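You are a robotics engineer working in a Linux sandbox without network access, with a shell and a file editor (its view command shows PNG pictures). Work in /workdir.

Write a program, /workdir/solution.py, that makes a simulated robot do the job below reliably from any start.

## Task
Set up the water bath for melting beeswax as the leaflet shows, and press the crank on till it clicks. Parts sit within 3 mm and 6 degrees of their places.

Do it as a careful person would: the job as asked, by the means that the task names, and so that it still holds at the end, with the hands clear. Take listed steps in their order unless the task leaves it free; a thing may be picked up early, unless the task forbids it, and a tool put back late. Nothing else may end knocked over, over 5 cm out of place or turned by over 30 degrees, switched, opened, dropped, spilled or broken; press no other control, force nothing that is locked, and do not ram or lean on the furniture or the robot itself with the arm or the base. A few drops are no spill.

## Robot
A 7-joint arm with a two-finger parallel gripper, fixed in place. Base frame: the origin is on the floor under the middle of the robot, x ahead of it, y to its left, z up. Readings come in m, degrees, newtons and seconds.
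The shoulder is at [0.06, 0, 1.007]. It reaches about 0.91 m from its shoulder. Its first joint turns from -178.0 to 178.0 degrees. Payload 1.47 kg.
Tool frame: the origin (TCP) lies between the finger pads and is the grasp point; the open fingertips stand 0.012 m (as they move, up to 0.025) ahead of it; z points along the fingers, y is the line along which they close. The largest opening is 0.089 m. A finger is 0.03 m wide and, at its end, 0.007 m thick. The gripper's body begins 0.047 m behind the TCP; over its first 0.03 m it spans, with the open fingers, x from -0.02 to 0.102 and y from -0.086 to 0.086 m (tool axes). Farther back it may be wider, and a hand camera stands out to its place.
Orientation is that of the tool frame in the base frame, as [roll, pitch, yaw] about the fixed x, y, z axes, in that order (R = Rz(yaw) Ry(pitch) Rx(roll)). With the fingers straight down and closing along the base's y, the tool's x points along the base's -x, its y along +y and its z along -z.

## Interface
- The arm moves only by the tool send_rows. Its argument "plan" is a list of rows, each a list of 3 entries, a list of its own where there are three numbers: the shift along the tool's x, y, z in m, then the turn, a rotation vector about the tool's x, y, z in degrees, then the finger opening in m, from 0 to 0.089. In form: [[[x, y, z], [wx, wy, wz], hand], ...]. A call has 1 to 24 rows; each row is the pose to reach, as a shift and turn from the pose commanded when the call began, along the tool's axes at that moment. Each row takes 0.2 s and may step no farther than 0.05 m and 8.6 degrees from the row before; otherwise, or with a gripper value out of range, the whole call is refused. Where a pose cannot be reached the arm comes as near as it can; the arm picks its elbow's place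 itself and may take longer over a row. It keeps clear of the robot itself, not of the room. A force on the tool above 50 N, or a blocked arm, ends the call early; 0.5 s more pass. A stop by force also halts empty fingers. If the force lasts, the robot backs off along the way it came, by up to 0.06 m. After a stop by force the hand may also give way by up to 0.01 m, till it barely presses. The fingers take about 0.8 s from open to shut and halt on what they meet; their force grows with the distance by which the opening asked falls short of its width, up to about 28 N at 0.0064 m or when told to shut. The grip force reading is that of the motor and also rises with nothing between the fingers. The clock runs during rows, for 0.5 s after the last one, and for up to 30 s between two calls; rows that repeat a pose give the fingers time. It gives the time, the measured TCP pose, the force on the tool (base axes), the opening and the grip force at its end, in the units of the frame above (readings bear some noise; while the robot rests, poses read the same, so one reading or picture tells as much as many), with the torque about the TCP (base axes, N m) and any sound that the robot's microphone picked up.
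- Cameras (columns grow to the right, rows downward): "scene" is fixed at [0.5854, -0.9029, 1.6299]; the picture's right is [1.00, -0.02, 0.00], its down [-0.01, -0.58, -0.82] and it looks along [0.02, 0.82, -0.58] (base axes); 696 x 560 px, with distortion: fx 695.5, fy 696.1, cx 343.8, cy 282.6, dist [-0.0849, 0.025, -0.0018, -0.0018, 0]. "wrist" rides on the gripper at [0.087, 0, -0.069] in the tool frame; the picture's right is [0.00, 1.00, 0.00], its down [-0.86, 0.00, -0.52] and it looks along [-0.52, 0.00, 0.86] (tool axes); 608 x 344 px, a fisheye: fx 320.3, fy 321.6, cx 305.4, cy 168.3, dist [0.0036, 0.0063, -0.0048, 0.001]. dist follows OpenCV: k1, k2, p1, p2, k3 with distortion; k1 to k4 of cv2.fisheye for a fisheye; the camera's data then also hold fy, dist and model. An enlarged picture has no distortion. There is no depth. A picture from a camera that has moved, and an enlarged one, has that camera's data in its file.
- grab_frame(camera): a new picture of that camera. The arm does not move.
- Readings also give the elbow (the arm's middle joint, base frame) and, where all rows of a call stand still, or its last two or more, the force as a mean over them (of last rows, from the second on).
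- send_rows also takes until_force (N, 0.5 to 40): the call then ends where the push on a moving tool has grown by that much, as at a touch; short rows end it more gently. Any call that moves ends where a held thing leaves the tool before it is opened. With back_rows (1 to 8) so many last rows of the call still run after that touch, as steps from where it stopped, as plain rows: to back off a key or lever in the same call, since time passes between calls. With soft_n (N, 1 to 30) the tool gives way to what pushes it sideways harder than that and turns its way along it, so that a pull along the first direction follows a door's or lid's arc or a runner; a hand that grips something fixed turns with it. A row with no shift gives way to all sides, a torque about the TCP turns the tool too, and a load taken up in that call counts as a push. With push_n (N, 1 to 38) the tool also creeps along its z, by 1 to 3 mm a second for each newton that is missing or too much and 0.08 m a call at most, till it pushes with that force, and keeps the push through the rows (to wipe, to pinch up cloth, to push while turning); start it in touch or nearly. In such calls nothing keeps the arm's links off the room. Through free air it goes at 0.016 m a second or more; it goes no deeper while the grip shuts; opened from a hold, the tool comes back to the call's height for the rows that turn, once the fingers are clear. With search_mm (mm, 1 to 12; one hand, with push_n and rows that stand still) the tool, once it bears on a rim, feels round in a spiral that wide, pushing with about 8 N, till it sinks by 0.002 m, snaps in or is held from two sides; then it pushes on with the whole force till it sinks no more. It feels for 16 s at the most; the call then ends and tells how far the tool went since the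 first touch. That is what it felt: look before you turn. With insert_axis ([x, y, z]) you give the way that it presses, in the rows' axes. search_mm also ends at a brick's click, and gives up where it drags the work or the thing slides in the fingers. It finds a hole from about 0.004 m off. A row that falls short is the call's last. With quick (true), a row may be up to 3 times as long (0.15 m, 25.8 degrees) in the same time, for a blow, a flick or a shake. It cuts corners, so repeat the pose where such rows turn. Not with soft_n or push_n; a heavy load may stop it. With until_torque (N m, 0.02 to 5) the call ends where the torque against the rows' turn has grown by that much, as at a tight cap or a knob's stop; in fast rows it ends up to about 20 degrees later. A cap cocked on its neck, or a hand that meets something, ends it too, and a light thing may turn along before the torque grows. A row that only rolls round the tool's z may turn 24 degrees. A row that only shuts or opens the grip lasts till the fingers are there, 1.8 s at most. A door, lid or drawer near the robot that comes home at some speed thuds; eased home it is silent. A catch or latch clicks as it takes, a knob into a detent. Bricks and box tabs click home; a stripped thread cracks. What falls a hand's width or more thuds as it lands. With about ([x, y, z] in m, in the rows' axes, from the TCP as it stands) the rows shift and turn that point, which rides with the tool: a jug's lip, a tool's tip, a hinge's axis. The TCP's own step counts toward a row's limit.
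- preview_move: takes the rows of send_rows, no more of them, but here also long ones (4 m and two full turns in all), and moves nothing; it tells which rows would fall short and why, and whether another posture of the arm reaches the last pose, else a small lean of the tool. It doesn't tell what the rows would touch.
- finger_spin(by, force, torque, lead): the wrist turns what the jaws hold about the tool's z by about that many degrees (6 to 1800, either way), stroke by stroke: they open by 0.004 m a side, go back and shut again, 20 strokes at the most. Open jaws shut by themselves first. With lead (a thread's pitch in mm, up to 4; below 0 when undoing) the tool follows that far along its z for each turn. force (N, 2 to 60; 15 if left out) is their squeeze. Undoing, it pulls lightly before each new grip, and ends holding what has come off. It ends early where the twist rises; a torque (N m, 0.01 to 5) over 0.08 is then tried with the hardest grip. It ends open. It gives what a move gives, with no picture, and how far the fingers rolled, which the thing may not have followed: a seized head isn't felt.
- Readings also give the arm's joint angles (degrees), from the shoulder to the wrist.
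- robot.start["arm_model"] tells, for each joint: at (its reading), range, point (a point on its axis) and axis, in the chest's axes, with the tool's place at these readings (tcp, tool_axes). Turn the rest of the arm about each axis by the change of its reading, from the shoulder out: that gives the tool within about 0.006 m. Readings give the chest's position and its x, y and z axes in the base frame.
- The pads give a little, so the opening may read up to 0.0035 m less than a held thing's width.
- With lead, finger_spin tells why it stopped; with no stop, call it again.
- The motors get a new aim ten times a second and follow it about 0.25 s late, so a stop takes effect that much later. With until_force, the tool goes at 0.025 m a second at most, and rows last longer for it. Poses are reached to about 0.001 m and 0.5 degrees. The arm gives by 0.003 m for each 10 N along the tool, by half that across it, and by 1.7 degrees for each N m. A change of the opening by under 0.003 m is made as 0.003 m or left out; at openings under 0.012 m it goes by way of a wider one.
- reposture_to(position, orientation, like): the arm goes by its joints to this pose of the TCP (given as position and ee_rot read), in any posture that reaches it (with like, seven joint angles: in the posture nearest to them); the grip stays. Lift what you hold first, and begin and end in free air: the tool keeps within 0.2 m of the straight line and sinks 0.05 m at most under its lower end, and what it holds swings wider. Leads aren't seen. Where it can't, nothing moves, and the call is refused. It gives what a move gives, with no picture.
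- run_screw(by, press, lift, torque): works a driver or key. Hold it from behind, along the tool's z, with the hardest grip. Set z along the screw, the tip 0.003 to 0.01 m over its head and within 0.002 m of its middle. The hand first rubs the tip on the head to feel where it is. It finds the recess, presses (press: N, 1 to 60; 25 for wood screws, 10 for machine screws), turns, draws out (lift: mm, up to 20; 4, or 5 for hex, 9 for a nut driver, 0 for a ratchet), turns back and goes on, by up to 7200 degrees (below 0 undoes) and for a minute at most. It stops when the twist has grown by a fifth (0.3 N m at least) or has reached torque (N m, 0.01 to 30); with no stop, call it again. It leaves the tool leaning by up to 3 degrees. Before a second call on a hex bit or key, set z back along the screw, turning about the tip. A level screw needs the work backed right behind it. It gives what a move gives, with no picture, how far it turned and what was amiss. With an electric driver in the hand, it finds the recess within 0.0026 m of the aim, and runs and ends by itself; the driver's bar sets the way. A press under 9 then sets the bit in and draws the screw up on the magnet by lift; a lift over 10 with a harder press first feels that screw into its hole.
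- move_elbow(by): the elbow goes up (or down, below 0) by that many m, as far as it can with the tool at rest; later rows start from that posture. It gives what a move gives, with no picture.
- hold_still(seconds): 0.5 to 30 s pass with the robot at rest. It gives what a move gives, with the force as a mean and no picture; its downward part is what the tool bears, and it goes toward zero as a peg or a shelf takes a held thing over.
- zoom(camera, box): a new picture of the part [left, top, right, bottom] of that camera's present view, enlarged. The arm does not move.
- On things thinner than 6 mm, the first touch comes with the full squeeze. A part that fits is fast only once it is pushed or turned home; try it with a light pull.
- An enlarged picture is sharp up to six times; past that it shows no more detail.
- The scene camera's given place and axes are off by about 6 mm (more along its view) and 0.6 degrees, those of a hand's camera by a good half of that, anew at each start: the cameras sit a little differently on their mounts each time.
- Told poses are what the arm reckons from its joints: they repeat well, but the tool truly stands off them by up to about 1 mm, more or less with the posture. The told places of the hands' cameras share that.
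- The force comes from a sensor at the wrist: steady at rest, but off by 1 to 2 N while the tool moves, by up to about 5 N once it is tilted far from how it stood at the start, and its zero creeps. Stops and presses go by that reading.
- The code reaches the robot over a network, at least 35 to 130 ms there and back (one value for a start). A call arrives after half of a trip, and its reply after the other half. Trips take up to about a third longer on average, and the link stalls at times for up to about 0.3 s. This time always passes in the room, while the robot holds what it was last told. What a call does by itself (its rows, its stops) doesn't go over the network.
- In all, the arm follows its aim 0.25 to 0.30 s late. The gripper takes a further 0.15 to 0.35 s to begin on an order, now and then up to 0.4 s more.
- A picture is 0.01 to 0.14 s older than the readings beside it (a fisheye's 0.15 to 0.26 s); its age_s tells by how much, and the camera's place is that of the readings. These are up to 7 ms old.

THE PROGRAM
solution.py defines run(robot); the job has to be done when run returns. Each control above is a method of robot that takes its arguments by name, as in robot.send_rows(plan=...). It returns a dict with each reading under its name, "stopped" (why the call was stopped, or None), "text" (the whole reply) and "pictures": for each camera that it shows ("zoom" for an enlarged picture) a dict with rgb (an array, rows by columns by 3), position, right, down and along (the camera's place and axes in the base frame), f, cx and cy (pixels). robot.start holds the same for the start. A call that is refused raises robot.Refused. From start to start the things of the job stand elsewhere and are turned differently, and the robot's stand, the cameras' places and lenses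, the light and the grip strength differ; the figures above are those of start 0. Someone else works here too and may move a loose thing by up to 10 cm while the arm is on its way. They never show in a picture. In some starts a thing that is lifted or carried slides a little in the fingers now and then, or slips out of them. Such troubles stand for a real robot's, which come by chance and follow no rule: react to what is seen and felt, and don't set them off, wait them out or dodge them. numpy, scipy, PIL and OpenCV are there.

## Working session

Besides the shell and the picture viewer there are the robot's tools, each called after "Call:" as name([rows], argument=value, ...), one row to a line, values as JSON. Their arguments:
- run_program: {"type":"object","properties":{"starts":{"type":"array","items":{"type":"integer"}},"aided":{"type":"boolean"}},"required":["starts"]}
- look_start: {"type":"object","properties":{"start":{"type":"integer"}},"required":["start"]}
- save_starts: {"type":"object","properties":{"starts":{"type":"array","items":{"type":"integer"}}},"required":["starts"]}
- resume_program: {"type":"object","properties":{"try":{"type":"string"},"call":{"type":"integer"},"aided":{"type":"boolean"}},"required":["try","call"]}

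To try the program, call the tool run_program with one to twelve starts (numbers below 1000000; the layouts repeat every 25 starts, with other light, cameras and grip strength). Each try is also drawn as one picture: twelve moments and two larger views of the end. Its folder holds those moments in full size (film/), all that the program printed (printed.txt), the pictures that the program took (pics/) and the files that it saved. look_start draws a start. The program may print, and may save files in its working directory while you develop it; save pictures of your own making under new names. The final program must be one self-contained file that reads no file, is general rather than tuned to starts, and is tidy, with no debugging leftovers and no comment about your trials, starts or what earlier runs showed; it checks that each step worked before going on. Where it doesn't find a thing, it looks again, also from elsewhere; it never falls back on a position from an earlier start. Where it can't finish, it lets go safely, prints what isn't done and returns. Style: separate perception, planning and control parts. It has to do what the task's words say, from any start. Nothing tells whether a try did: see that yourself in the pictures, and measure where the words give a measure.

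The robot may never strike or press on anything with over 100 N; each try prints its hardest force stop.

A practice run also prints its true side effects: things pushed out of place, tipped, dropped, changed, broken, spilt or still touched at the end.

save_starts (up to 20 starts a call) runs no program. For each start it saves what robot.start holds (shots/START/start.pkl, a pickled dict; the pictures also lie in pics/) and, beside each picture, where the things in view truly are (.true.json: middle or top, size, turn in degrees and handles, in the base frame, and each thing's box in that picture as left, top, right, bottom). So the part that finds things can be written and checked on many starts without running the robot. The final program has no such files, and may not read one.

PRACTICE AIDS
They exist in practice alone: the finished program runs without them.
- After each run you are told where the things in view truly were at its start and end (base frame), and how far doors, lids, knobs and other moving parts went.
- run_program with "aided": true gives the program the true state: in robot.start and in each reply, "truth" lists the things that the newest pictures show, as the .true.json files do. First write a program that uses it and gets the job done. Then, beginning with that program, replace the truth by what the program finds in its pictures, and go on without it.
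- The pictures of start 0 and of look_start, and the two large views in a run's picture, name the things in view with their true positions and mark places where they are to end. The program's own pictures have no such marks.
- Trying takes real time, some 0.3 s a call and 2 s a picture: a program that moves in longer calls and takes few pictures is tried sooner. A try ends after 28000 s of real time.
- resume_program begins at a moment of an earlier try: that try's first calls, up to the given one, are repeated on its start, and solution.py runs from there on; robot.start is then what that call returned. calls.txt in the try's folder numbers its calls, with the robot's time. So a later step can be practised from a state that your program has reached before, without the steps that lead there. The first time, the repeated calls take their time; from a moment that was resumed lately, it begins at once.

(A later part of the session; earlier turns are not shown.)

```bash
cd /workdir; d=$(ls -d runs/* | tail -1); echo $d; cat $d/printed.txt; cat $d/calls.txt; ls $d/pics
```

```text
runs/004_start0
PREVIEW {'stopped': None, 'text': 'every row is in reach', 'every row is in reach': '', 'truth': [{'name': 'warmer stand', 'centre': [0.688, 0.211, 0.778], 'size': [0.176, 0.116, 0.055], 'yaw': -91.0, 'tilt': 0, 'foot_top_z': [0.75, 0.805]}, {'name': 'unlit tea light', 'centre': [0.492, 0.153, 0.758], 'size': [0.038, 0.038, 0.016], 'yaw': -45.0, 'tilt': 0, 'foot_top_z': [0.75, 0.766]}, {'name': 'oblong water pan', 'centre': [0.503, 0.402, 0.778], 'size': [0.156, 0.096, 0.055], 'yaw': -102.0, 'tilt': 0, 'foot_top_z': [0.75, 0.805]}, {'name': 'red pan cover', 'centre': [0.832, 0.084, 0.766], 'size': [0.162, 0.102, 0.032], 'yaw': 40.0, 'tilt': 0, 'foot_top_z': [0.75, 0.782]}, {'name':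 'melting beaker', 'centre': [0.342, 0.3, 0.793], 'size': [0.054, 0.054, 0.085], 'yaw': -174.0, 'tilt': 0, 'foot_top_z': [0.75, 0.835]}, {'name': 'stirring paddle', 'centre': [0.432, 0.213, 0.806], 'size': [0.044, 0.044, 0.112], 'yaw': -45.0, 'tilt': 0, 'foot_top_z': [0.75, 0.862]}, {'name': 'beaker lid', 'centre': [0.535, 0.04, 0.758], 'size': [0.057, 0.057, 0.016], 'yaw': 40.0, 'tilt': 0, 'foot_top_z': [0.75, 0.766]}, {'name': 'dial thermometer', 'centre': [0.683, -0.05, 0.768], 'size': [0.035, 0.035, 0.066], 'yaw': 116.0, 'tilt': 90, 'foot_top_z': [0.75, 0.785]}, {'name': 'stirring crank', 'centre': [0.593, 0.003, 0.76], 'size': [0.058, 0.022, 0.029], 'yaw': 52.0, 'tilt': 90, 'foot_top_z': [0.746, 0.773]}, {'name': 'beige prep board', 'centre': [0.616, 0.177, 0.745], 'size': [0.66, 0.32, 0.01], 'yaw': -45.0, 'tilt': 0, 'foot_top_z': [0.74, 0.75]}], 'pictures': {}} 0.2693331241607666
MOVE 1.7476894855499268 t: 2.7
position: [0.6342, 0.1913, 0.9486]
ee_rot: [180.0, -0.4, -160.1]
ft_force: [0.3, 0.0, 0.3]
moment: [-0.04, 0.01, -0.01]
gripper_width: 0.0888
gripper_force: 0.1
joint angles: [-114.9, -56.0, 100.1, 78.9, 54.5, 88.4, 150.0]
elbow: [0.2111, 0.2029, 1.163]
joints allow a turn about the tool's z of: [30.0, -350.0]
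chest position: [-0.0, -0.0001, 1.0069]
chest axes: [[1.0, 0.0, 0.0], [0.0, 1.0, 0.0], [0.0, 0.0, 1.0]] ['stopped', 'text', 't', 'position', 'ee_rot', 'ft_force', 'moment', 'gripper_width', 'gripper_force', 'joint angles', 'elbow', "joints allow a turn about the tool's z of", 'chest position', 'chest axes', 'truth', 'pictures'] []
err [-0.     -0.0001  0.0003] [-0.    0.32  0.1 ]
0.8934085369110107 0.57 times; it has an f, cx and cy of its own ['stopped', 'text', '0.57 times; it has an f, cx and cy of its own', 'truth', 'pictures'] {'position': array([0.5531, 0.1628, 1.0179]), 'right': array([-3.418e-01,  9.398e-01,  7.000e-04]), 'down': array([0.8084, 0.2936, 0.5101]), 'along': array([ 0.4792,  0.1749, -0.8602]), 'f': 184.1, 'cx': 306.9, 'cy': 298.7, 'age_s': 0.21, 'rgb': (608, 608, 3)}
0.6748723983764648 2.84 times; it has an f, cx and cy of its own ['stopped', 'text', '2.84 times; it has an f, cx and cy of its own', 'truth', 'pictures'] {'position': array([0.5531, 0.1634, 1.0179]), 'right': array([-0.3427,  0.9395,  0.0012]), 'down': array([0.8079, 0.294 , 0.5108]), 'along': array([ 0.4795,  0.1761, -0.8597]), 'f': 908.5, 'cx': 308.2, 'cy': 291.8, 'age_s': 0.203, 'rgb': (608, 608, 3)}
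0.6929619312286377 5.98 times; it has an f, cx and cy of its own ['stopped', 'text', '5.98 times; it has an f, cx and cy of its own', 'truth', 'pictures'] {'position': array([0.5529, 0.1637, 1.0179]), 'right': array([-0.3433,  0.9392,  0.0013]), 'down': array([0.8074, 0.2944, 0.5114]), 'along': array([ 0.4799,  0.1767, -0.8593]), 'f': 1914.0, 'cx': 312.8, 'cy': 281.1, 'age_s': 0.206, 'rgb': (608, 608, 3)}
0.6441366672515869 1.70 times; it has an f, cx and cy of its own ['stopped', 'text', '1.70 times; it has an f, cx and cy of its own', 'truth', 'pictures'] {'position': array([0.5529, 0.1634, 1.0179]), 'right': array([-0.3427,  0.9395,  0.0011]), 'down': array([0.8073, 0.2939, 0.5117]), 'along': array([ 0.4804,  0.1763, -0.8591]), 'f': 546.1, 'cx': 895.7, 'cy': 566.5, 'age_s': 0.233, 'rgb': (608, 608, 3)}
0.6764905452728271 2.64 times; it has an f, cx and cy of its own ['stopped', 'text', '2.64 times; it has an f, cx and cy of its own', 'truth', 'pictures'] {'position': array([0.5529, 0.1629, 1.0181]), 'right': array([-0.342 ,  0.9397,  0.0011]), 'down': array([0.8073, 0.2933, 0.5122]), 'along': array([ 0.4809,  0.1761, -0.8589]), 'f': 844.2, 'cx': 321.6, 'cy': -5.1, 'age_s': 0.223, 'rgb': (608, 608, 3)}
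0.6367223262786865 taken ['stopped', 'text', 'taken', 'truth', 'pictures']
PREVIEW {'stopped': None, 'text': 'would fall short: row 1 (row 1: the arm is stretched; short by 0.137 m and 15.0 degrees; no clear posture reaches the last pose from here)', 'would fall short': 'row 1 (row 1: the arm is stretched; short by 0.137 m and 15.0 degrees; no clear posture reaches the last pose from here)', 'truth': [{'name': 'warmer stand', 'centre': [0.688, 0.211, 0.778], 'size': [0.176, 0.116, 0.055], 'yaw': -91.0, 'tilt': 0, 'foot_top_z': [0.75, 0.805]}, {'name': 'unlit tea light', 'centre': [0.492, 0.153, 0.758], 'size': [0.038, 0.038, 0.016], 'yaw': -45.0, 'tilt': 0, 'foot_top_z': [0.75, 0.766]}, {'name': 'oblong water pan', 'centre': [0.503, 0.402, 0.778], 'size': [0.156, 0.096, 0.055], 'yaw': -102.0, 'tilt': 0, 'foot_top_z': [0.75, 0.805]}, {'name': 'red pan cover', 'centre': [0.832, 0.084, 0.766], 'size': [0.162, 0.102, 0.032], 'yaw': 40.0, 'tilt': 0, 'foot_top_z': [0.75, 0.782]}, {'name': 'melting beaker', 'centre': [0.342, 0.3, 0.793], 'size': [0.054, 0.054, 0.085], 'yaw': -174.0, 'tilt': 0, 'foot_top_z': [0.75, 0.835]}, {'name': 'stirring paddle', 'centre': [0.432, 0.213, 0.806], 'size': [0.044, 0.044, 0.112], 'yaw': -45.0, 'tilt': 0, 'foot_top_z': [0.75, 0.862]}, {'name': 'beaker lid', 'centre': [0.535, 0.04, 0.758], 'size': [0.057, 0.057, 0.016], 'yaw': 40.0, 'tilt': 0, 'foot_top_z': [0.75, 0.766]}, {'name': 'dial thermometer', 'centre': [0.683, -0.05, 0.768], 'size': [0.035, 0.035, 0.066], 'yaw': 116.0, 'tilt': 90, 'foot_top_z': [0.75, 0.785]}, {'name': 'stirring crank', 'centre': [0.593, 0.003, 0.76], 'size': [0.058, 0.022, 0.029], 'yaw': 52.0, 'tilt': 90, 'foot_top_z': [0.746, 0.773]}, {'name': 'beige prep board', 'centre': [0.616, 0.177, 0.745], 'size': [0.66, 0.32, 0.01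], 'yaw': -45.0, 'tilt': 0, 'foot_top_z': [0.74, 0.75]}, {'name': 'water bath leaflet', 'centre': [0.821, 0.382, 0.873], 'size': [0.42, 0.193, 0.265], 'yaw': -45.0, 'tilt': 0, 'foot_top_z': [0.74, 1.006]}, {'name': 'thermometer holder', 'centre': [0.725, -0.081, 0.778], 'size': [0.06, 0.06, 0.055], 'yaw': -45.0, 'tilt': 0, 'foot_top_z': [0.75, 0.805]}], 'pictures': {}} 0.1894545555114746
MOVE 1.248781681060791 t: 4.7
position: [0.7124, 0.1483, 0.9352]
ee_rot: [179.2, -6.5, -167.9]
ft_force: [-0.1, 0.1, -0.3]
moment: [-0.01, -0.02, 0.01]
gripper_width: 0.0888
gripper_force: 0.1
joint angles: [-155.9, -69.0, 113.8, 24.1, 59.8, 106.5, 169.6]
elbow: [0.3359, 0.0708, 1.0922]
out of reach, approached as far as the arm can: row 3 (row 3: the arm is stretched; short by 0.023 m and 3.0 degrees)
joints allow a turn about the tool's z of: [0.0, -350.0]
chest position: [-0.0, -0.0001, 1.0069]
chest axes: [[1.0, -0.0001, 0.0], [0.0001, 1.0, 0.0], [0.0, 0.0, 1.0]] ['stopped', 'text', 't', 'position', 'ee_rot', 'ft_force', 'moment', 'gripper_width', 'gripper_force', 'joint angles', 'elbow', 'out of reach, approached as far as the arm can', "joints allow a turn about the tool's z of", 'chest position', 'chest axes', 'truth', 'pictures'] []
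err [0.1197 0.0643 0.0157] [  1.58  -9.47 -11.95]
PREVIEW {'stopped': None, 'text': 'every row is in reach', 'every row is in reach': '', 'truth': [{'name': 'warmer stand', 'centre': [0.688, 0.211, 0.778], 'size': [0.176, 0.116, 0.055], 'yaw': -91.0, 'tilt': 0, 'foot_top_z': [0.75, 0.805]}, {'name': 'unlit tea light', 'centre': [0.492, 0.153, 0.758], 'size': [0.038, 0.038, 0.016], 'yaw': -45.0, 'tilt': 0, 'foot_top_z': [0.75, 0.766]}, {'name': 'oblong water pan', 'centre': [0.503, 0.402, 0.778], 'size': [0.156, 0.096, 0.055], 'yaw': -102.0, 'tilt': 0, 'foot_top_z': [0.75, 0.805]}, {'name': 'red pan cover', 'centre': [0.832, 0.084, 0.766], 'size': [0.162, 0.102, 0.032], 'yaw': 40.0, 'tilt': 0, 'foot_top_z': [0.75, 0.782]}, {'name': 'melting beaker', 'centre': [0.342, 0.3, 0.793], 'size': [0.054, 0.054, 0.085], 'yaw': -174.0, 'tilt': 0, 'foot_top_z': [0.75, 0.835]}, {'name': 'stirring paddle', 'centre': [0.432, 0.213, 0.806], 'size': [0.044, 0.044, 0.112], 'yaw': -45.0, 'tilt': 0, 'foot_top_z': [0.75, 0.862]}, {'name': 'beaker lid', 'centre': [0.535, 0.04, 0.758], 'size': [0.057, 0.057, 0.016], 'yaw': 40.0, 'tilt': 0, 'foot_top_z': [0.75, 0.766]}, {'name': 'dial thermometer', 'centre': [0.683, -0.05, 0.768], 'size': [0.035, 0.035, 0.066], 'yaw': 116.0, 'tilt': 90, 'foot_top_z': [0.75, 0.785]}, {'name': 'stirring crank', 'centre': [0.593, 0.003, 0.76], 'size': [0.058, 0.022, 0.029], 'yaw': 52.0, 'tilt': 90, 'foot_top_z': [0.746, 0.773]}, {'name': 'beige prep board', 'centre': [0.616, 0.177, 0.745], 'size': [0.66, 0.32, 0.01], 'yaw': -45.0, 'tilt': 0, 'foot_top_z': [0.74, 0.75]}, {'name': 'water bath leaflet', 'centre': [0.821, 0.382, 0.873], 'size': [0.42, 0.193, 0.265], 'yaw': -45.0, 'tilt': 0, 'foot_top_z': [0.74, 1.006]}, {'name': 'thermometer holder', 'centre': [0.725,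 -0.081, 0.778], 'size': [0.06, 0.06, 0.055], 'yaw': -45.0, 'tilt': 0, 'foot_top_z': [0.75, 0.805]}], 'pictures': {}} 0.09267210960388184
MOVE 1.7577364444732666 t: 7.1
position: [0.492, 0.0192, 0.8385]
ee_rot: [179.3, 9.7, -167.9]
ft_force: [0.7, -0.2, 0.0]
moment: [0.02, 0.09, 0.01]
gripper_width: 0.0888
gripper_force: 0.1
joint angles: [-92.3, -73.1, 82.8, 136.7, 82.2, 78.6, 117.4]
elbow: [0.123, 0.2762, 1.099]
joints allow a turn about the tool's z of: [50.0, -360.0]
chest position: [-0.0, -0.0001, 1.0069]
chest axes: [[1.0, 0.0, 0.0], [0.0, 1.0, 0.0], [0.0, 0.0, 1.0]] ['stopped', 'text', 't', 'position', 'ee_rot', 'ft_force', 'moment', 'gripper_width', 'gripper_force', 'joint angles', 'elbow', "joints allow a turn about the tool's z of", 'chest position', 'chest axes', 'truth', 'pictures'] []
err [0.0849 0.0162 0.0239] [ -1.71  -9.67 -12.13]
{'stopped': None, 'text': 'would fall short: row 9, 10 (row 9: the arm is stretched; short by 0.024 m and 0.0 degrees; no clear posture reaches the last pose from here; it does with the tool turned by [6.0, -29.0, 0.0] degrees about the base axes)', 'would fall short': 'row 9, 10 (row 9: the arm is stretched; short by 0.024 m and 0.0 degrees; no clear posture reaches the last pose from here; it does with the tool turned by [6.0, -29.0, 0.0] degrees about the base axes)', 'truth': [{'name': 'warmer stand', 'centre': [0.688, 0.211, 0.778], 'size': [0.176, 0.116, 0.055], 'yaw': -91.0, 'tilt': 0, 'foot_top_z': [0.75, 0.805]}, {'name': 'unlit tea light', 'centre': [0.492, 0.153, 0.758], 'size': [0.038, 0.038, 0.016], 'yaw': -45.0, 'tilt': 0, 'foot_top_z': [0.75, 0.766]}, {'name': 'oblong water pan', 'centre': [0.503, 0.402, 0.778], 'size': [0.156, 0.096, 0.055], 'yaw': -102.0, 'tilt': 0, 'foot_top_z': [0.75, 0.805]}, {'name': 'red pan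 cover', 'centre': [0.832, 0.084, 0.766], 'size': [0.162, 0.102, 0.032], 'yaw': 40.0, 'tilt': 0, 'foot_top_z': [0.75, 0.782]}, {'name': 'melting beaker', 'centre': [0.342, 0.3, 0.793], 'size': [0.054, 0.054, 0.085], 'yaw': -174.0, 'tilt': 0, 'foot_top_z': [0.75, 0.835]}, {'name': 'stirring paddle', 'centre': [0.432, 0.213, 0.806], 'size': [0.044, 0.044, 0.112], 'yaw': -45.0, 'tilt': 0, 'foot_top_z': [0.75, 0.862]}, {'name': 'beaker lid', 'centre': [0.535, 0.04, 0.758], 'size': [0.057, 0.057, 0.016], 'yaw': 40.0, 'tilt': 0, 'foot_top_z': [0.75, 0.766]}, {'name': 'dial thermometer', 'centre': [0.683, -0.05, 0.768], 'size': [0.035, 0.035, 0.066], 'yaw': 116.0, 'tilt': 90, 'foot_top_z': [0.75, 0.785]}, {'name': 'stirring crank', 'centre': [0.593, 0.003, 0.76], 'size': [0.058, 0.022, 0.029], 'yaw': 52.0, 'tilt': 90, 'foot_top_z': [0.746, 0.773]}, {'name': 'beige prep board', 'centre': [0.616, 0.177, 0.745], 'size': [0.66, 0.32, 0.01], 'yaw': -45.0, 'tilt': 0, 'foot_top_z': [0.74, 0.75]}, {'name': 'thermometer holder', 'centre': [0.725, -0.081, 0.778], 'size': [0.06, 0.06, 0.055], 'yaw': -45.0, 'tilt': 0, 'foot_top_z': [0.75, 0.805]}], 'pictures': {}}
2.5642991065979004 t: 10.5
position: [0.4999, 0.0002, 1.0]
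ee_rot: [-180.0, 0.1, 0.0]
ft_force: [0.0, 0.2, 0.2]
moment: [-0.02, 0.0, 0.0]
gripper_width: 0.0888
gripper_force: 0.0
joint angles: [-13.0, -6.9, 12.4, 118.8, 1.6, 68.0, -1.3]
elbow: [0.0779, 0.0071, 1.3042]
chest position: [-0.0, -0.0001, 1.0069]
chest axes: [[1.0, 0.0, 0.0], [0.0, 1.0, 0.0], [0.0, 0.0, 1.0]]
1 0.3 s preview_move
2 2.7 s send_rows
3 2.7 s zoom
4 2.8 s zoom
5 2.9 s zoom
6 2.9 s zoom
7 3.0 s zoom
8 3.1 s grab_frame
9 3.1 s preview_move
10 4.7 s send_rows
11 4.8 s preview_move
12 7.1 s send_rows
13 7.2 s zoom
14 7.3 s preview_move
15 10.5 s reposture_to
000_scene.json
000_scene.png
000_wrist.json
000_wrist.png
003_zoom.json
003_zoom.png
004_zoom.json
004_zoom.png
005_zoom.json
005_zoom.png
006_zoom.json
006_zoom.png
007_zoom.json
007_zoom.png
008_wrist.json
008_wrist.png
014_zoom.json
014_zoom.png
```

```bash
cd /workdir; python3 -c "
import cv2,numpy as np
p='runs/004_start0/pics/'
a=[cv2.imread(p+f) for f in ['003_zoom.png','004_zoom.png','005_zoom.png','007_zoom.png']]
cv2.imwrite('pics/a.png',np.vstack([np.hstack(a[:2]),np.hstack(a[2:])]))"
```

```text
(no output)
```

View /workdir/pics/a.png

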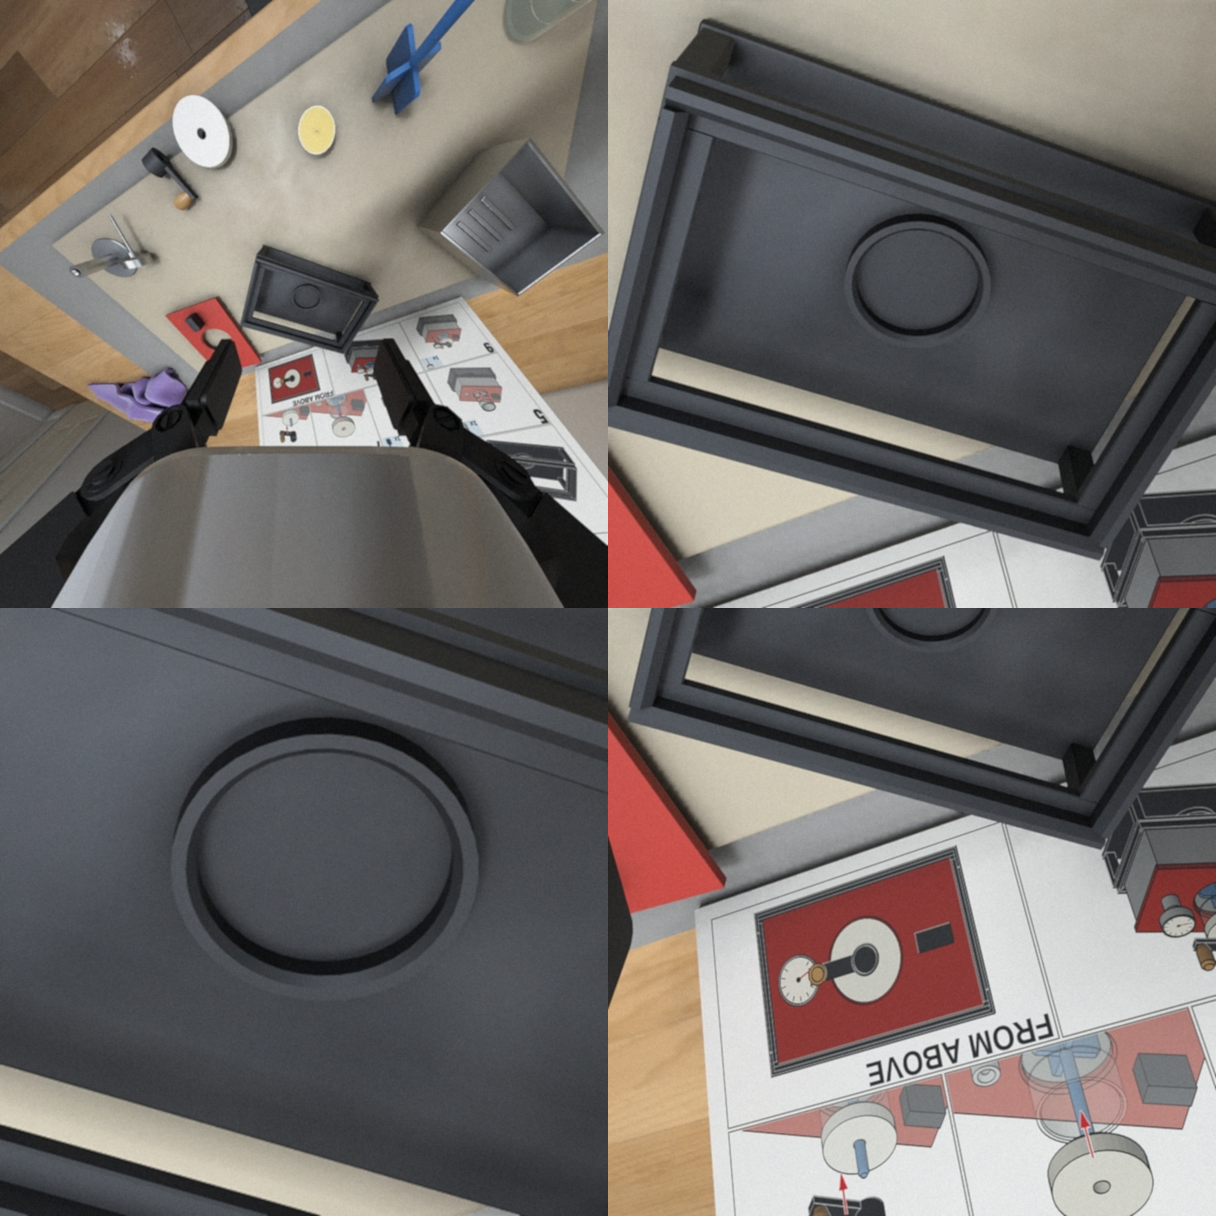

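View /workdir/runs/004_start0/film.png

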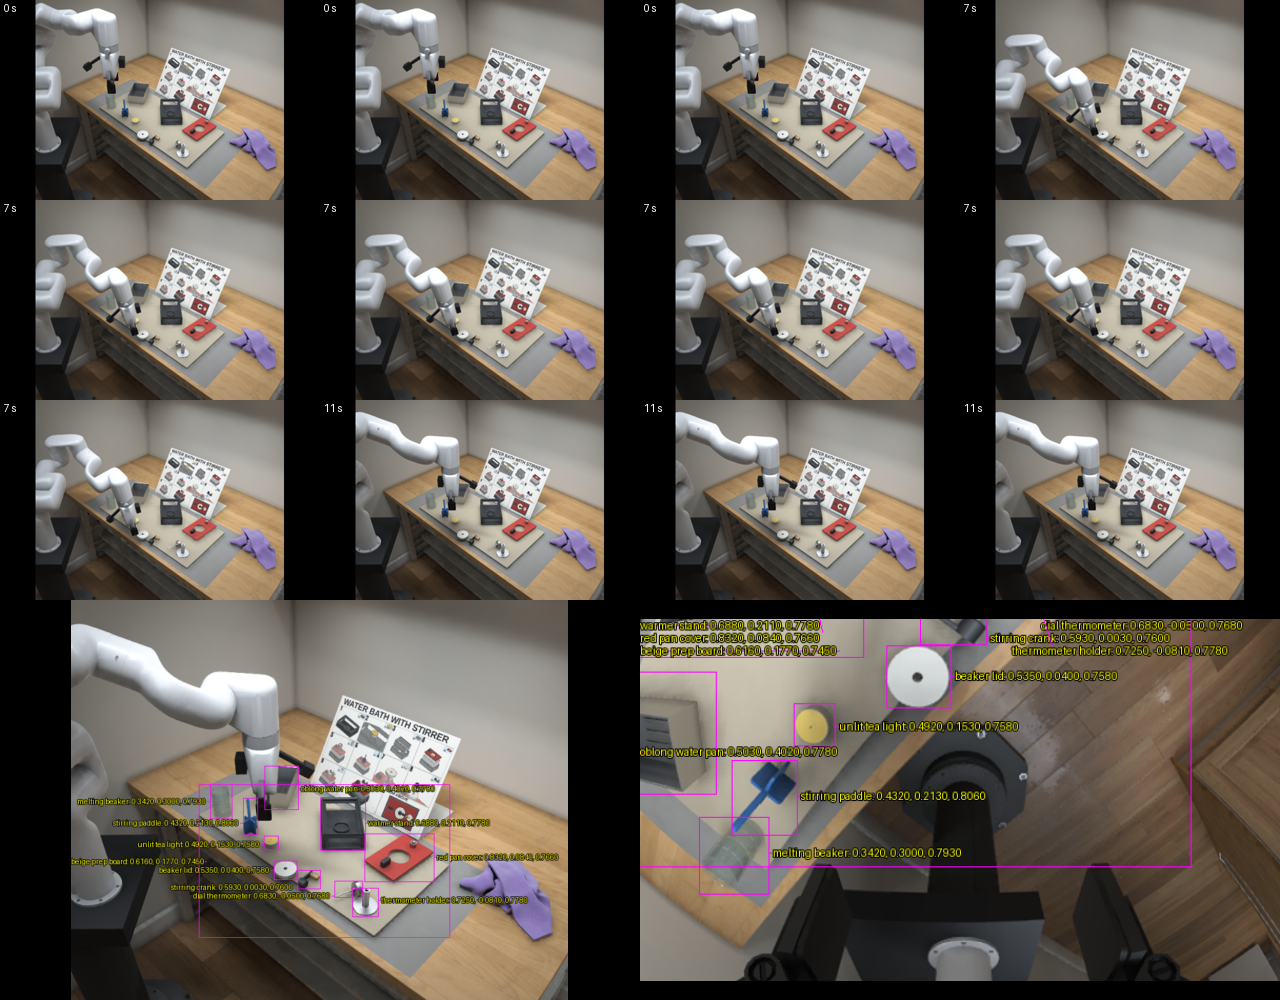

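```bash
mkdir -p /workdir/src /workdir/dev; cd /workdir; cat > dev/core0.py <<'EOF'
import numpy as np, pickle, time, cv2
from scipy.spatial.transform import Rotation
def frame(R=None,p=(0,0,0)):
    T=np.eye(4)
    if R is not None: T[:3,:3]=R
    T[:3,3]=p; return T
def rot(v): return Rotation.from_rotvec(v).as_matrix()
def rz(d): return rot([0,0,np.radians(d)])
def ry(d): return rot([0,np.radians(d),0])
def rx(d): return rot([np.radians(d),0,0])
def inv(T): return frame(T[:3,:3].T,-T[:3,:3].T@T[:3,3])
def pose(r): return frame(Rotation.from_euler('xyz',r['ee_rot'],degrees=True).as_matrix(),r['position'])
class Kin:
    def __init__(s,start):
        m=start['arm_model']; c=np.array(start['chest position'])
        s.pts=np.array(m['point'])+c; s.ax=np.array(m['axis']); s.ax/=np.linalg.norm(s.ax,axis=1)[:,None]
        s.q0=np.radians(m['at']); s.lim=np.radians(m['range'])
        s.T0=frame(Rotation.from_matrix(np.array(m['tool_axes']).T).as_matrix(),np.array(m['tcp'])+c)
    def fk(s,q):
        q=np.atleast_2d(q); n=len(q); R=np.tile(np.eye(3),(n,1,1)); p=np.zeros((n,3)); A=[];P=[]
        for j in range(7):
            A.append(R@s.ax[j]); P.append(R@s.pts[j]+p)
            Rj=rot((q[:,j]-s.q0[j])[:,None]*s.ax[j])
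            R=R@Rj; p=P[-1]-R@s.pts[j]
        T=np.tile(np.eye(4),(n,1,1)); T[:,:3,:3]=R@s.T0[:3,:3]; T[:,:3,3]=R@s.T0[:3,3]+p
        return T,np.stack(A,1),np.stack(P,1)
    def ik(s,T,q=None,it=60):
        T=T.reshape(-1,4,4); n=len(T)
        if q is None:
            az=np.arctan2(T[:,1,3],T[:,0,3]-0.06); q=np.tile(np.radians([0,10,0,100,0,80,0.]),(n,1)); q[:,0]=az
            yaw=np.arctan2(T[:,0,1],-T[:,1,1]); q[:,6]=np.clip((az-yaw+np.pi)%(2*np.pi)-np.pi,-2.8,2.8)
        q=np.array(q,float).reshape(-1,7).copy()
        for _ in range(it):
            F,A,P=s.fk(q)
            e=np.concatenate([T[:,:3,3]-F[:,:3,3],0.25*Rotation.from_matrix(T[:,:3,:3]@F[:,:3,:3].transpose(0,2,1)).as_rotvec()],1)
            J=np.concatenate([np.cross(A,F[:,None,:3,3]-P),0.25*A],2); J[:,2]=0
            d=(J@np.linalg.solve(J.transpose(0,2,1)@J+2e-4*np.eye(6),e[...,None]))[...,0]
            d*=np.minimum(1,0.3/np.maximum(np.abs(d).max(1),1e-9))[:,None]
            q=np.clip(q+d,s.lim[:,0]+0.1,s.lim[:,1]-0.1)
        return q,np.linalg.norm(e,axis=1)<5e-4
CAM=frame(np.c_[[0,1,0],[-0.8564,0,-0.5163],[-0.5163,0,0.8564]],[0.087,0,-0.069])
CAM[:3,:3]=Rotation.from_matrix(CAM[:3,:3]).as_matrix()
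def look_at(target, az, el, dist, roll=0):
    a=rz(az)@ry(el)@[1,0,0]; right=rz(az)@[0,1,0]
    Rc=np.c_[right,np.cross(a,right),a]@rz(roll)
    return frame(Rc,np.array(target)-a*dist)@inv(CAM)
def box_for(cam,P,model):
    X=(P-cam[:3,3])@cam[:3,:3]
    x=X[:,:2]/X[:,2:]; r=np.linalg.norm(x,axis=1)
    if model['model']=='fisheye':
        th=np.arctan(r); k=model['dist']; x=x*(th*(1+k[0]*th**2+k[1]*th**4+k[2]*th**6+k[3]*th**8)/np.maximum(r,1e-9))[:,None]
    else:
        k=model['dist']; x=x*(1+k[0]*r**2+k[1]*r**4)[:,None]
    u=x*[model['f'],model['fy']]+[model['cx'],model['cy']]
    h,w=model['rgb'].shape[:2]
    lo=np.clip(u.min(0),0,[w,h]);hi=np.clip(u.max(0),0,[w,h])
    return [int(lo[0]),int(lo[1]),int(hi[0]),int(hi[1])]
def cube(c,r): return np.array(c)+r*np.array([[1,0,0],[-1,0,0],[0,1,0],[0,-1,0],[0,0,1],[0,0,-1],[.7,.7,0],[.7,-.7,0],[-.7,.7,0],[-.7,-.7,0]])
def camframe(p): return frame(np.c_[p['right'],p['down'],p['along']],p['position'])
class Arm:
    def __init__(s,robot):
        s.r=robot; s.cmd=pose(robot.start); s.last=robot.start; s.w=0.089; s.k=Kin(robot.start); s.log=[]
    def send(s,Ts,**kw):
        for i in range(0,len(Ts),24):
            D=[inv(s.cmd)@T for T in Ts[i:i+24]]
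            s.last=s.r.send_rows(plan=[[list(d[:3,3]),list(Rotation.from_matrix(d[:3,:3]).as_rotvec(degrees=True)),s.w] for d in D],**kw)
            s.cmd=Ts[i:i+24][-1]
            if s.last['stopped'] or 'out of reach' in s.last['text']:
                print('STOP',s.last['stopped'],[l for l in s.last['text'].split('\n') if 'reach' in l]); s.cmd=pose(s.last); return False
        return True
    def line(s,T,step=0.03,**kw):
        D=inv(s.cmd)@T; v=Rotation.from_matrix(D[:3,:3]).as_rotvec()
        n=int(max(1,np.ceil(np.linalg.norm(D[:3,3])/step),np.ceil(np.degrees(np.linalg.norm(v))/8)))
        return s.send([s.cmd@frame(rot(v*k/n),D[:3,3]*k/n) for k in range(1,n+1)],**kw)
    def grip(s,w):
        s.w=w; s.send([s.cmd]*2)
    def repost(s,T):
        q,ok=s.k.ik(T)
        s.last=s.r.reposture_to(position=list(T[:3,3]),orientation=list(Rotation.from_matrix(T[:3,:3]).as_euler('xyz',degrees=True)),like=list(np.degrees(q[0])))
        s.cmd=pose(s.last)
    def up(s,T,z=1.03):
        for pull in np.arange(0,0.4,0.02):
            U=T.copy(); U[2,3]=max(z,T[2,3]); d=T[:2,3]-[0.06,0]; U[:2,3]-=pull*d/np.linalg.norm(d)
            V=U.copy(); V[:2,3]+=0.02*d/np.linalg.norm(d)
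            if s.k.ik(V)[1][0]: return U
    def goto(s,T,z=1.03):
        s.line(s.up(s.cmd,z)); s.repost(s.up(T,z)); return s.line(T)
    def shot(s,cam,P,tag):
        m=s.r.start['pictures'][cam]
        C=pose(s.last)@CAM if cam=='wrist' else camframe(m)
        r=s.r.zoom(camera=cam,box=box_for(C,P,m))
        s.log.append(dict(tag=tag,cam=cam,pic=r['pictures']['zoom'],tool=pose(s.last),w=s.last['gripper_width'],truth=r.get('truth')))
    def settle(s,t=1.0): s.last=s.r.hold_still(seconds=t)
EOF
cat > dev/collect.py <<'EOF'
def run(robot):
    a=Arm(robot)
    tr={t['name']:t for t in robot.start['truth']}
    b=tr['beige prep board']; B=frame(rz(b['yaw']),b['centre'])
    hand=np.array([[x,y,z] for x,y,z in [(.015,.055,.015),(.015,-.055,.015),(-.015,.055,.015),(-.015,-.055,.015),(.11,.03,-.05),(.11,-.03,-.05),(-.07,0,-.1),(0,.09,-.06),(0,-.09,-.06),(.06,0,-.3),(-.06,0,-.3),(.11,0,-.12)]])
    tr['holder']=dict(centre=list(B[:3,:3]@[0.26,-0.105,0.033]+B[:3,3]),size=[.06,.06,.055])
    for name,t in tr.items():
        if 'board' in name or 'leaflet' in name: continue
        c=np.array(t['centre']); r=np.linalg.norm(t['size'])/2
        cands=[]
        for az in range(0,360,15):
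            for el in (20,30,45,60,75,88):
                for roll in (0,90,180,270):
                    cands.append((az,el,roll,look_at(c,az,el,0.24 if r>0.08 else 0.22,roll)))
        Ts=np.array([x[3] for x in cands]); 
        H=hand@Ts[:,:3,:3].transpose(0,2,1)+Ts[:,None,:3,3]
        Hb=(H-B[:3,3])@B[:3,:3]
        good=(H[...,2].min(1)>0.875)&((Hb[...,1]-0.14-0.3*(H[...,2]-0.74)).max(1)<0)&(Ts[:,2,2]<-0.3)
        V=Ts.copy(); V[:,:2,3]*=1.03
        q,ok=a.k.ik(V); good&=ok&(np.abs(q[:,4])<1.4)&(np.abs(q[:,6])<2.7)&(np.hypot(Ts[:,0,3],Ts[:,1,3])>0.33)
        idx=list(np.nonzero(good)[0]); D=(Ts@CAM)[:,:3,2]
        if not idx: print(name,'none'); continue
        ch=[min(idx,key=lambda i:D[i,2])]
        while len(ch)<5: ch.append(max(idx,key=lambda i:min(np.linalg.norm(D[i]-D[j]) for j in ch)))
        print(name,[cands[i][:3] for i in ch])
        for i in ch:
            a.goto(Ts[i],1.0); a.settle(); a.shot('wrist',cube(c,r*1.05),name)
    a.goto(frame(rx(180),[0.45,0.0,1.05]))
    for name,t in tr.items():
        if 'board' in name or 'leaflet' in name: continue
        a.shot('scene',cube(t['centre'],np.linalg.norm(t['size'])/2*1.05),name)
    sc=robot.start['pictures']['scene']; C=camframe(sc)
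    for yaw,w in ((0,0.089),(90,0.089),(90,0.057),(90,0.035),(90,0.015),(90,0.0),(0,0.0),(135,0.03),(-45,0.089)):
        T=frame(rz(yaw)@rx(180),[0.52,-0.2,1.0]); a.w=w; a.goto(T,1.0); a.grip(w); a.settle()
        print(w,a.last['gripper_width'],a.last['gripper_force'])
        a.shot('scene',cube(T[:3,3]+[0,0,0.03],0.1),'hand')
        if w==0.089: a.shot('scene',cube(T[:3,3]+[0,0,0.14],0.2),'arm')
        a.shot('wrist',cube(T[:3,3],0.06),'fingers')
    pickle.dump(dict(log=a.log,start=robot.start),open('data.pkl','wb'))
EOF
cat dev/core0.py dev/collect.py > solution.py
```

```text
(no output)
```

Call:
run_program(starts=[0], aided=true)

```text
start 0: the program crashed; ended at 0 s after 0 calls; force stops 0; side effects: none; picture: runs/005_start0/film.png
truly, at the start (base frame, m): warmer stand middle [0.688, 0.211, 0.778], turned -91.0 degrees; unlit tea light middle [0.492, 0.153, 0.758], turned -45.0 degrees; oblong water pan middle [0.503, 0.402, 0.778], turned -102.0 degrees; red pan cover middle [0.832, 0.084, 0.766], turned 40.0 degrees; melting beaker middle [0.342, 0.3, 0.793], turned -174.0 degrees; stirring paddle middle [0.432, 0.213, 0.806], turned -45.0 degrees; beaker lid middle [0.535, 0.04, 0.758], turned 40.0 degrees; dial thermometer middle [0.683, -0.05, 0.768], turned 116.0 degrees; stirring crank middle [0.593, 0.003, 0.76], turned 52.0 degrees; beige prep board middle [0.616, 0.177, 0.745], turned -45.0 degrees
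truly, at the end (base frame, m): warmer stand middle [0.688, 0.211, 0.778], turned -91.0 degrees; unlit tea light middle [0.492, 0.153, 0.758], turned -45.0 degrees; oblong water pan middle [0.503, 0.402, 0.778], turned -102.0 degrees; red pan cover middle [0.832, 0.084, 0.766], turned 40.0 degrees; melting beaker middle [0.342, 0.3, 0.793], turned -174.0 degrees; stirring paddle middle [0.432, 0.213, 0.806], turned -45.0 degrees; beaker lid middle [0.535, 0.04, 0.758], turned 40.0 degrees; dial thermometer middle [0.683, -0.05, 0.768], turned 116.0 degrees; stirring crank middle [0.593, 0.003, 0.76], turned 52.0 degrees; beige prep board middle [0.616, 0.177, 0.745], turned -45.0 degrees
warmer stand [(210, 88, 0), (45, 45, 0), (330, 45, 0), (105, 45, 0), (285, 45, 0)]
Traceback (most recent call last):
  File "solution.py", line 120, in run
    a.goto(Ts[i],1.0); a.settle(); a.shot('wrist',cube(c,r*1.05),name)
    ~~~~~~^^^^^^^^^^^
  File "solution.py", line 87, in goto
    s.line(s.up(s.cmd,z)); s.repost(s.up(T,z)); return s.line(T)
    ~~~~~~^^^^^^^^^^^^^^^
  File "solution.py", line 72, in line
    D=inv(s.cmd)@T; v=Rotation.from_matrix(D[:3,:3]).as_rotvec()
      ~~~~~~~~~~^~
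ValueError: matmul: Input operand 1 does not have enough dimensions (has 0, gufunc core with signature (n?,k),(k,m?)->(n?,m?) requires 1)
```

```bash
cd /workdir; d=$(ls -d runs/* | tail -1); echo $d; cat $d/printed.txt | cut -c1-250; ls $d
```

```text
runs/005_start0
warmer stand [(210, 88, 0), (45, 45, 0), (330, 45, 0), (105, 45, 0), (285, 45, 0)]
Traceback (most recent call last):
  File "solution.py", line 120, in run
    a.goto(Ts[i],1.0); a.settle(); a.shot('wrist',cube(c,r*1.05),name)
    ~~~~~~^^^^^^^^^^^
  File "solution.py", line 87, in goto
    s.line(s.up(s.cmd,z)); s.repost(s.up(T,z)); return s.line(T)
    ~~~~~~^^^^^^^^^^^^^^^
  File "solution.py", line 72, in line
    D=inv(s.cmd)@T; v=Rotation.from_matrix(D[:3,:3]).as_rotvec()
      ~~~~~~~~~~^~
ValueError: matmul: Input operand 1 does not have enough dimensions (has 0, gufunc core with signature (n?,k),(k,m?)->(n?,m?) requires 1)
film
film.png
pics
printed.txt
solution.py
```

```bash
cd /workdir; python3 - <<'EOF'
s=open('dev/core0.py').read()
s=s.replace("            if s.k.ik(V)[1][0]: return U\n","            if s.k.ik(V)[1][0]: return U\n        return T\n")
open('dev/core0.py','w').write(s)
EOF
cat dev/core0.py dev/collect.py > solution.py
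```

```text
(no output)
```

Call:
run_program(starts=[0], aided=true)

```text
start 0: the program ran to its end; ended at 308 s after 229 calls; force stops 0; side effects: none; picture: runs/006_start0/film.png
truly, at the start (base frame, m): warmer stand middle [0.688, 0.211, 0.778], turned -91.0 degrees; unlit tea light middle [0.492, 0.153, 0.758], turned -45.0 degrees; oblong water pan middle [0.503, 0.402, 0.778], turned -102.0 degrees; red pan cover middle [0.832, 0.084, 0.766], turned 40.0 degrees; melting beaker middle [0.342, 0.3, 0.793], turned -174.0 degrees; stirring paddle middle [0.432, 0.213, 0.806], turned -45.0 degrees; beaker lid middle [0.535, 0.04, 0.758], turned 40.0 degrees; dial thermometer middle [0.683, -0.05, 0.768], turned 116.0 degrees; stirring crank middle [0.593, 0.003, 0.76], turned 52.0 degrees; beige prep board middle [0.616, 0.177, 0.745], turned -45.0 degrees
truly, at the end (base frame, m): warmer stand middle [0.688, 0.211, 0.778], turned -91.0 degrees; unlit tea light middle [0.492, 0.153, 0.758], turned -45.0 degrees; oblong water pan middle [0.503, 0.402, 0.778], turned -102.0 degrees; red pan cover middle [0.832, 0.084, 0.766], turned 40.0 degrees; melting beaker middle [0.342, 0.3, 0.793], turned -174.0 degrees; beaker lid middle [0.535, 0.04, 0.758], turned 40.0 degrees; dial thermometer middle [0.683, -0.05, 0.768], turned 116.0 degrees; stirring crank middle [0.593, 0.003, 0.76], turned 52.0 degrees; thermometer holder middle [0.725, -0.081, 0.778], turned -45.0 degrees
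warmer stand [(210, 88, 0), (45, 45, 0), (330, 45, 0), (105, 45, 0), (285, 45, 0)]
unlit tea light none
oblong water pan [(210, 88, 0), (15, 45, 0), (90, 45, 0), (300, 45, 0), (150, 45, 0)]
red pan cover [(210, 88, 0), (30, 88, 180), (300, 88, 90), (120, 88, 270), (345, 88, 180)]
melting beaker [(210, 88, 0), (30, 45, 0), (105, 45, 0), (315, 45, 0), (180, 45, 0)]
stirring paddle [(210, 88, 0), (15, 30, 0), (90, 30, 0), (300, 30, 0), (165, 30, 0)]
beaker lid none
dial thermometer none
stirring crank none
holder [(210, 75, 0), (30, 60, 0), (315, 60, 0), (105, 60, 0), (270, 60, 0)]
0.089 0.0888 0.0
0.089 0.0888 0.1
0.057 0.0568 0.1
0.035 0.0348 0.1
0.015 0.0148 0.0
0.0 0.0 23.1
0.0 0.0 22.7
0.03 0.03 0.0
0.089 0.0884 0.0
```

```bash
cd /workdir; d=$(ls -d runs/* | tail -1); echo $d; ls $d
```

```text
runs/006_start0
calls.txt
data.pkl
film
film.png
pics
printed.txt
solution.py
```

```bash
cd /workdir; cat > dev/mont.py <<'EOF'
import pickle,sys,cv2,numpy as np
def mont(ims,cols,path,size=None):
    h=max(i.shape[0] for i in ims); w=max(i.shape[1] for i in ims)
    rows=-(-len(ims)//cols); M=np.zeros((rows*h,cols*w,3),np.uint8)
    for k,i in enumerate(ims): M[(k//cols)*h:(k//cols)*h+i.shape[0],(k%cols)*w:(k%cols)*w+i.shape[1]]=i
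    if size: M=cv2.resize(M,None,fx=size,fy=size,interpolation=cv2.INTER_AREA)
    cv2.imwrite(path,M[...,::-1])
if __name__=='__main__':
    d=pickle.load(open(sys.argv[1],'rb'))['log']
    g=float(sys.argv[4]) if len(sys.argv)>4 else 1
    ims=[(255*(e['pic']['rgb']/255.)**g).astype(np.uint8) for e in d if any(t in e['tag'] for t in sys.argv[2].split(','))]
    mont(ims,3,sys.argv[3],0.85)
EOF
python3 dev/mont.py runs/006_start0/data.pkl stand pics/a.png 0.6;python3 dev/mont.py runs/006_start0/data.pkl hand,arm pics/b.png 0.7
sed -i 's/0.24 if r>0.08 else 0.22/0.24 if r>0.08 else 0.235/; s/H\[...,2\].min(1)>0.875/H[...,2].min(1)>0.83/' dev/collect.py
python3 - <<'EOF'
s=open('/workdir/dev/collect.py').read()
s=s.replace("        c=np.array(t['centre']); r=","        if not any(k in name for k in ('tea','lid','dial','crank')): continue\n        c=np.array(t['centre']); r=")
s=s.replace("        idx=list(np.nonzero","        for n2 in ('stirring paddle','melting beaker'): good&=(np.linalg.norm(Ts[:,:2,3]-tr[n2]['centre'][:2],axis=1)>0.12)|(H[...,2].min(1)>0.875)\n        idx=list(np.nonzero")
s=s[:s.index("    sc=robot.start")]+"    pickle.dump(dict(log=a.log,start=robot.start),open('data.pkl','wb'))\n"
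s=s.replace("        a.shot('scene',cube(t['centre']","        if any(k in name for k in ('tea','lid','dial','crank')): a.shot('scene',cube(t['centre']")
open('/workdir/dev/collect2.py','w').write(s)
EOF
cat dev/core0.py dev/collect2.py > solution.py
```

```text
(no output)
```

Call:
run_program(starts=[0,9], aided=true)

```text
start 0: the program ran to its end; ended at 169 s after 107 calls; force stops 0; side effects: none; picture: runs/007_start0/film.png
truly, at the start (base frame, m): warmer stand middle [0.688, 0.211, 0.778], turned -91.0 degrees; unlit tea light middle [0.492, 0.153, 0.758], turned -45.0 degrees; oblong water pan middle [0.503, 0.402, 0.778], turned -102.0 degrees; red pan cover middle [0.832, 0.084, 0.766], turned 40.0 degrees; melting beaker middle [0.342, 0.3, 0.793], turned -174.0 degrees; stirring paddle middle [0.432, 0.213, 0.806], turned -45.0 degrees; beaker lid middle [0.535, 0.04, 0.758], turned 40.0 degrees; dial thermometer middle [0.683, -0.05, 0.768], turned 116.0 degrees; stirring crank middle [0.593, 0.003, 0.76], turned 52.0 degrees; beige prep board middle [0.616, 0.177, 0.745], turned -45.0 degrees
truly, at the end (base frame, m): warmer stand middle [0.688, 0.211, 0.778], turned -91.0 degrees; unlit tea light middle [0.492, 0.153, 0.758], turned -45.0 degrees; oblong water pan middle [0.503, 0.402, 0.778], turned -102.0 degrees; red pan cover middle [0.832, 0.084, 0.766], turned 40.0 degrees; melting beaker middle [0.342, 0.3, 0.793], turned -174.0 degrees; stirring paddle middle [0.432, 0.213, 0.806], turned -45.0 degrees; beaker lid middle [0.535, 0.04, 0.758], turned 40.0 degrees; dial thermometer middle [0.683, -0.05, 0.768], turned 116.0 degrees; stirring crank middle [0.593, 0.003, 0.76], turned 52.0 degrees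; beige prep board middle [0.616, 0.177, 0.745], turned -45.0 degrees; thermometer holder middle [0.725, -0.081, 0.778], turned -45.0 degrees
unlit tea light [(210, 88, 270), (45, 30, 0), (120, 30, 0), (195, 30, 0), (60, 60, 0)]
beaker lid [(210, 88, 0), (30, 30, 0), (105, 30, 0), (270, 30, 0), (195, 30, 0)]
dial thermometer [(210, 88, 0), (30, 30, 0), (315, 30, 0), (90, 30, 0), (255, 45, 0)]
stirring crank [(210, 88, 0), (30, 30, 0), (105, 30, 0), (315, 30, 0), (240, 30, 0)]

start 9: the program ran to its end; ended at 172 s after 107 calls; force stops 0; side effects: none; picture: runs/007_start9/film.png
truly, at the start (base frame, m): warmer stand middle [0.679, 0.257, 0.778], turned -46.0 degrees; unlit tea light middle [0.519, 0.2, 0.758], turned -46.0 degrees; oblong water pan middle [0.514, 0.403, 0.778], turned -99.0 degrees; red pan cover middle [0.834, 0.136, 0.766], turned 126.0 degrees; melting beaker middle [0.398, 0.327, 0.793], turned -46.0 degrees; stirring paddle middle [0.46, 0.262, 0.806], turned -46.0 degrees; beaker lid middle [0.561, 0.106, 0.758], turned 107.0 degrees; dial thermometer middle [0.683, -0.017, 0.768], turned -2.0 degrees; stirring crank middle [0.684, 0.087, 0.76], turned 35.0 degrees; beige prep board middle [0.643, 0.223, 0.745], turned -46.0 degrees
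truly, at the end (base frame, m): warmer stand middle [0.679, 0.257, 0.778], turned -46.0 degrees; unlit tea light middle [0.519, 0.2, 0.758], turned -46.0 degrees; oblong water pan middle [0.514, 0.403, 0.778], turned -99.0 degrees; red pan cover middle [0.834, 0.136, 0.766], turned 126.0 degrees; melting beaker middle [0.398, 0.327, 0.793], turned -46.0 degrees; stirring paddle middle [0.46, 0.262, 0.806], turned -46.0 degrees; beaker lid middle [0.561, 0.106, 0.758], turned 107.0 degrees; dial thermometer middle [0.683, -0.017, 0.768], turned -2.0 degrees; stirring crank middle [0.684, 0.087, 0.76], turned 35.0 degrees; thermometer holder middle [0.747, -0.038, 0.778], turned -46.0 degrees; beige prep board middle [0.643, 0.223, 0.745], turned -46.0 degrees
unlit tea light [(210, 88, 270), (45, 30, 0), (120, 30, 0), (180, 45, 0), (60, 60, 0)]
beaker lid [(210, 88, 0), (30, 30, 0), (105, 30, 0), (255, 30, 0), (330, 45, 0)]
dial thermometer [(210, 88, 0), (30, 30, 0), (315, 30, 0), (90, 30, 0), (255, 45, 0)]
stirring crank [(210, 88, 0), (30, 30, 0), (105, 30, 0), (315, 30, 0), (255, 45, 0)]
```

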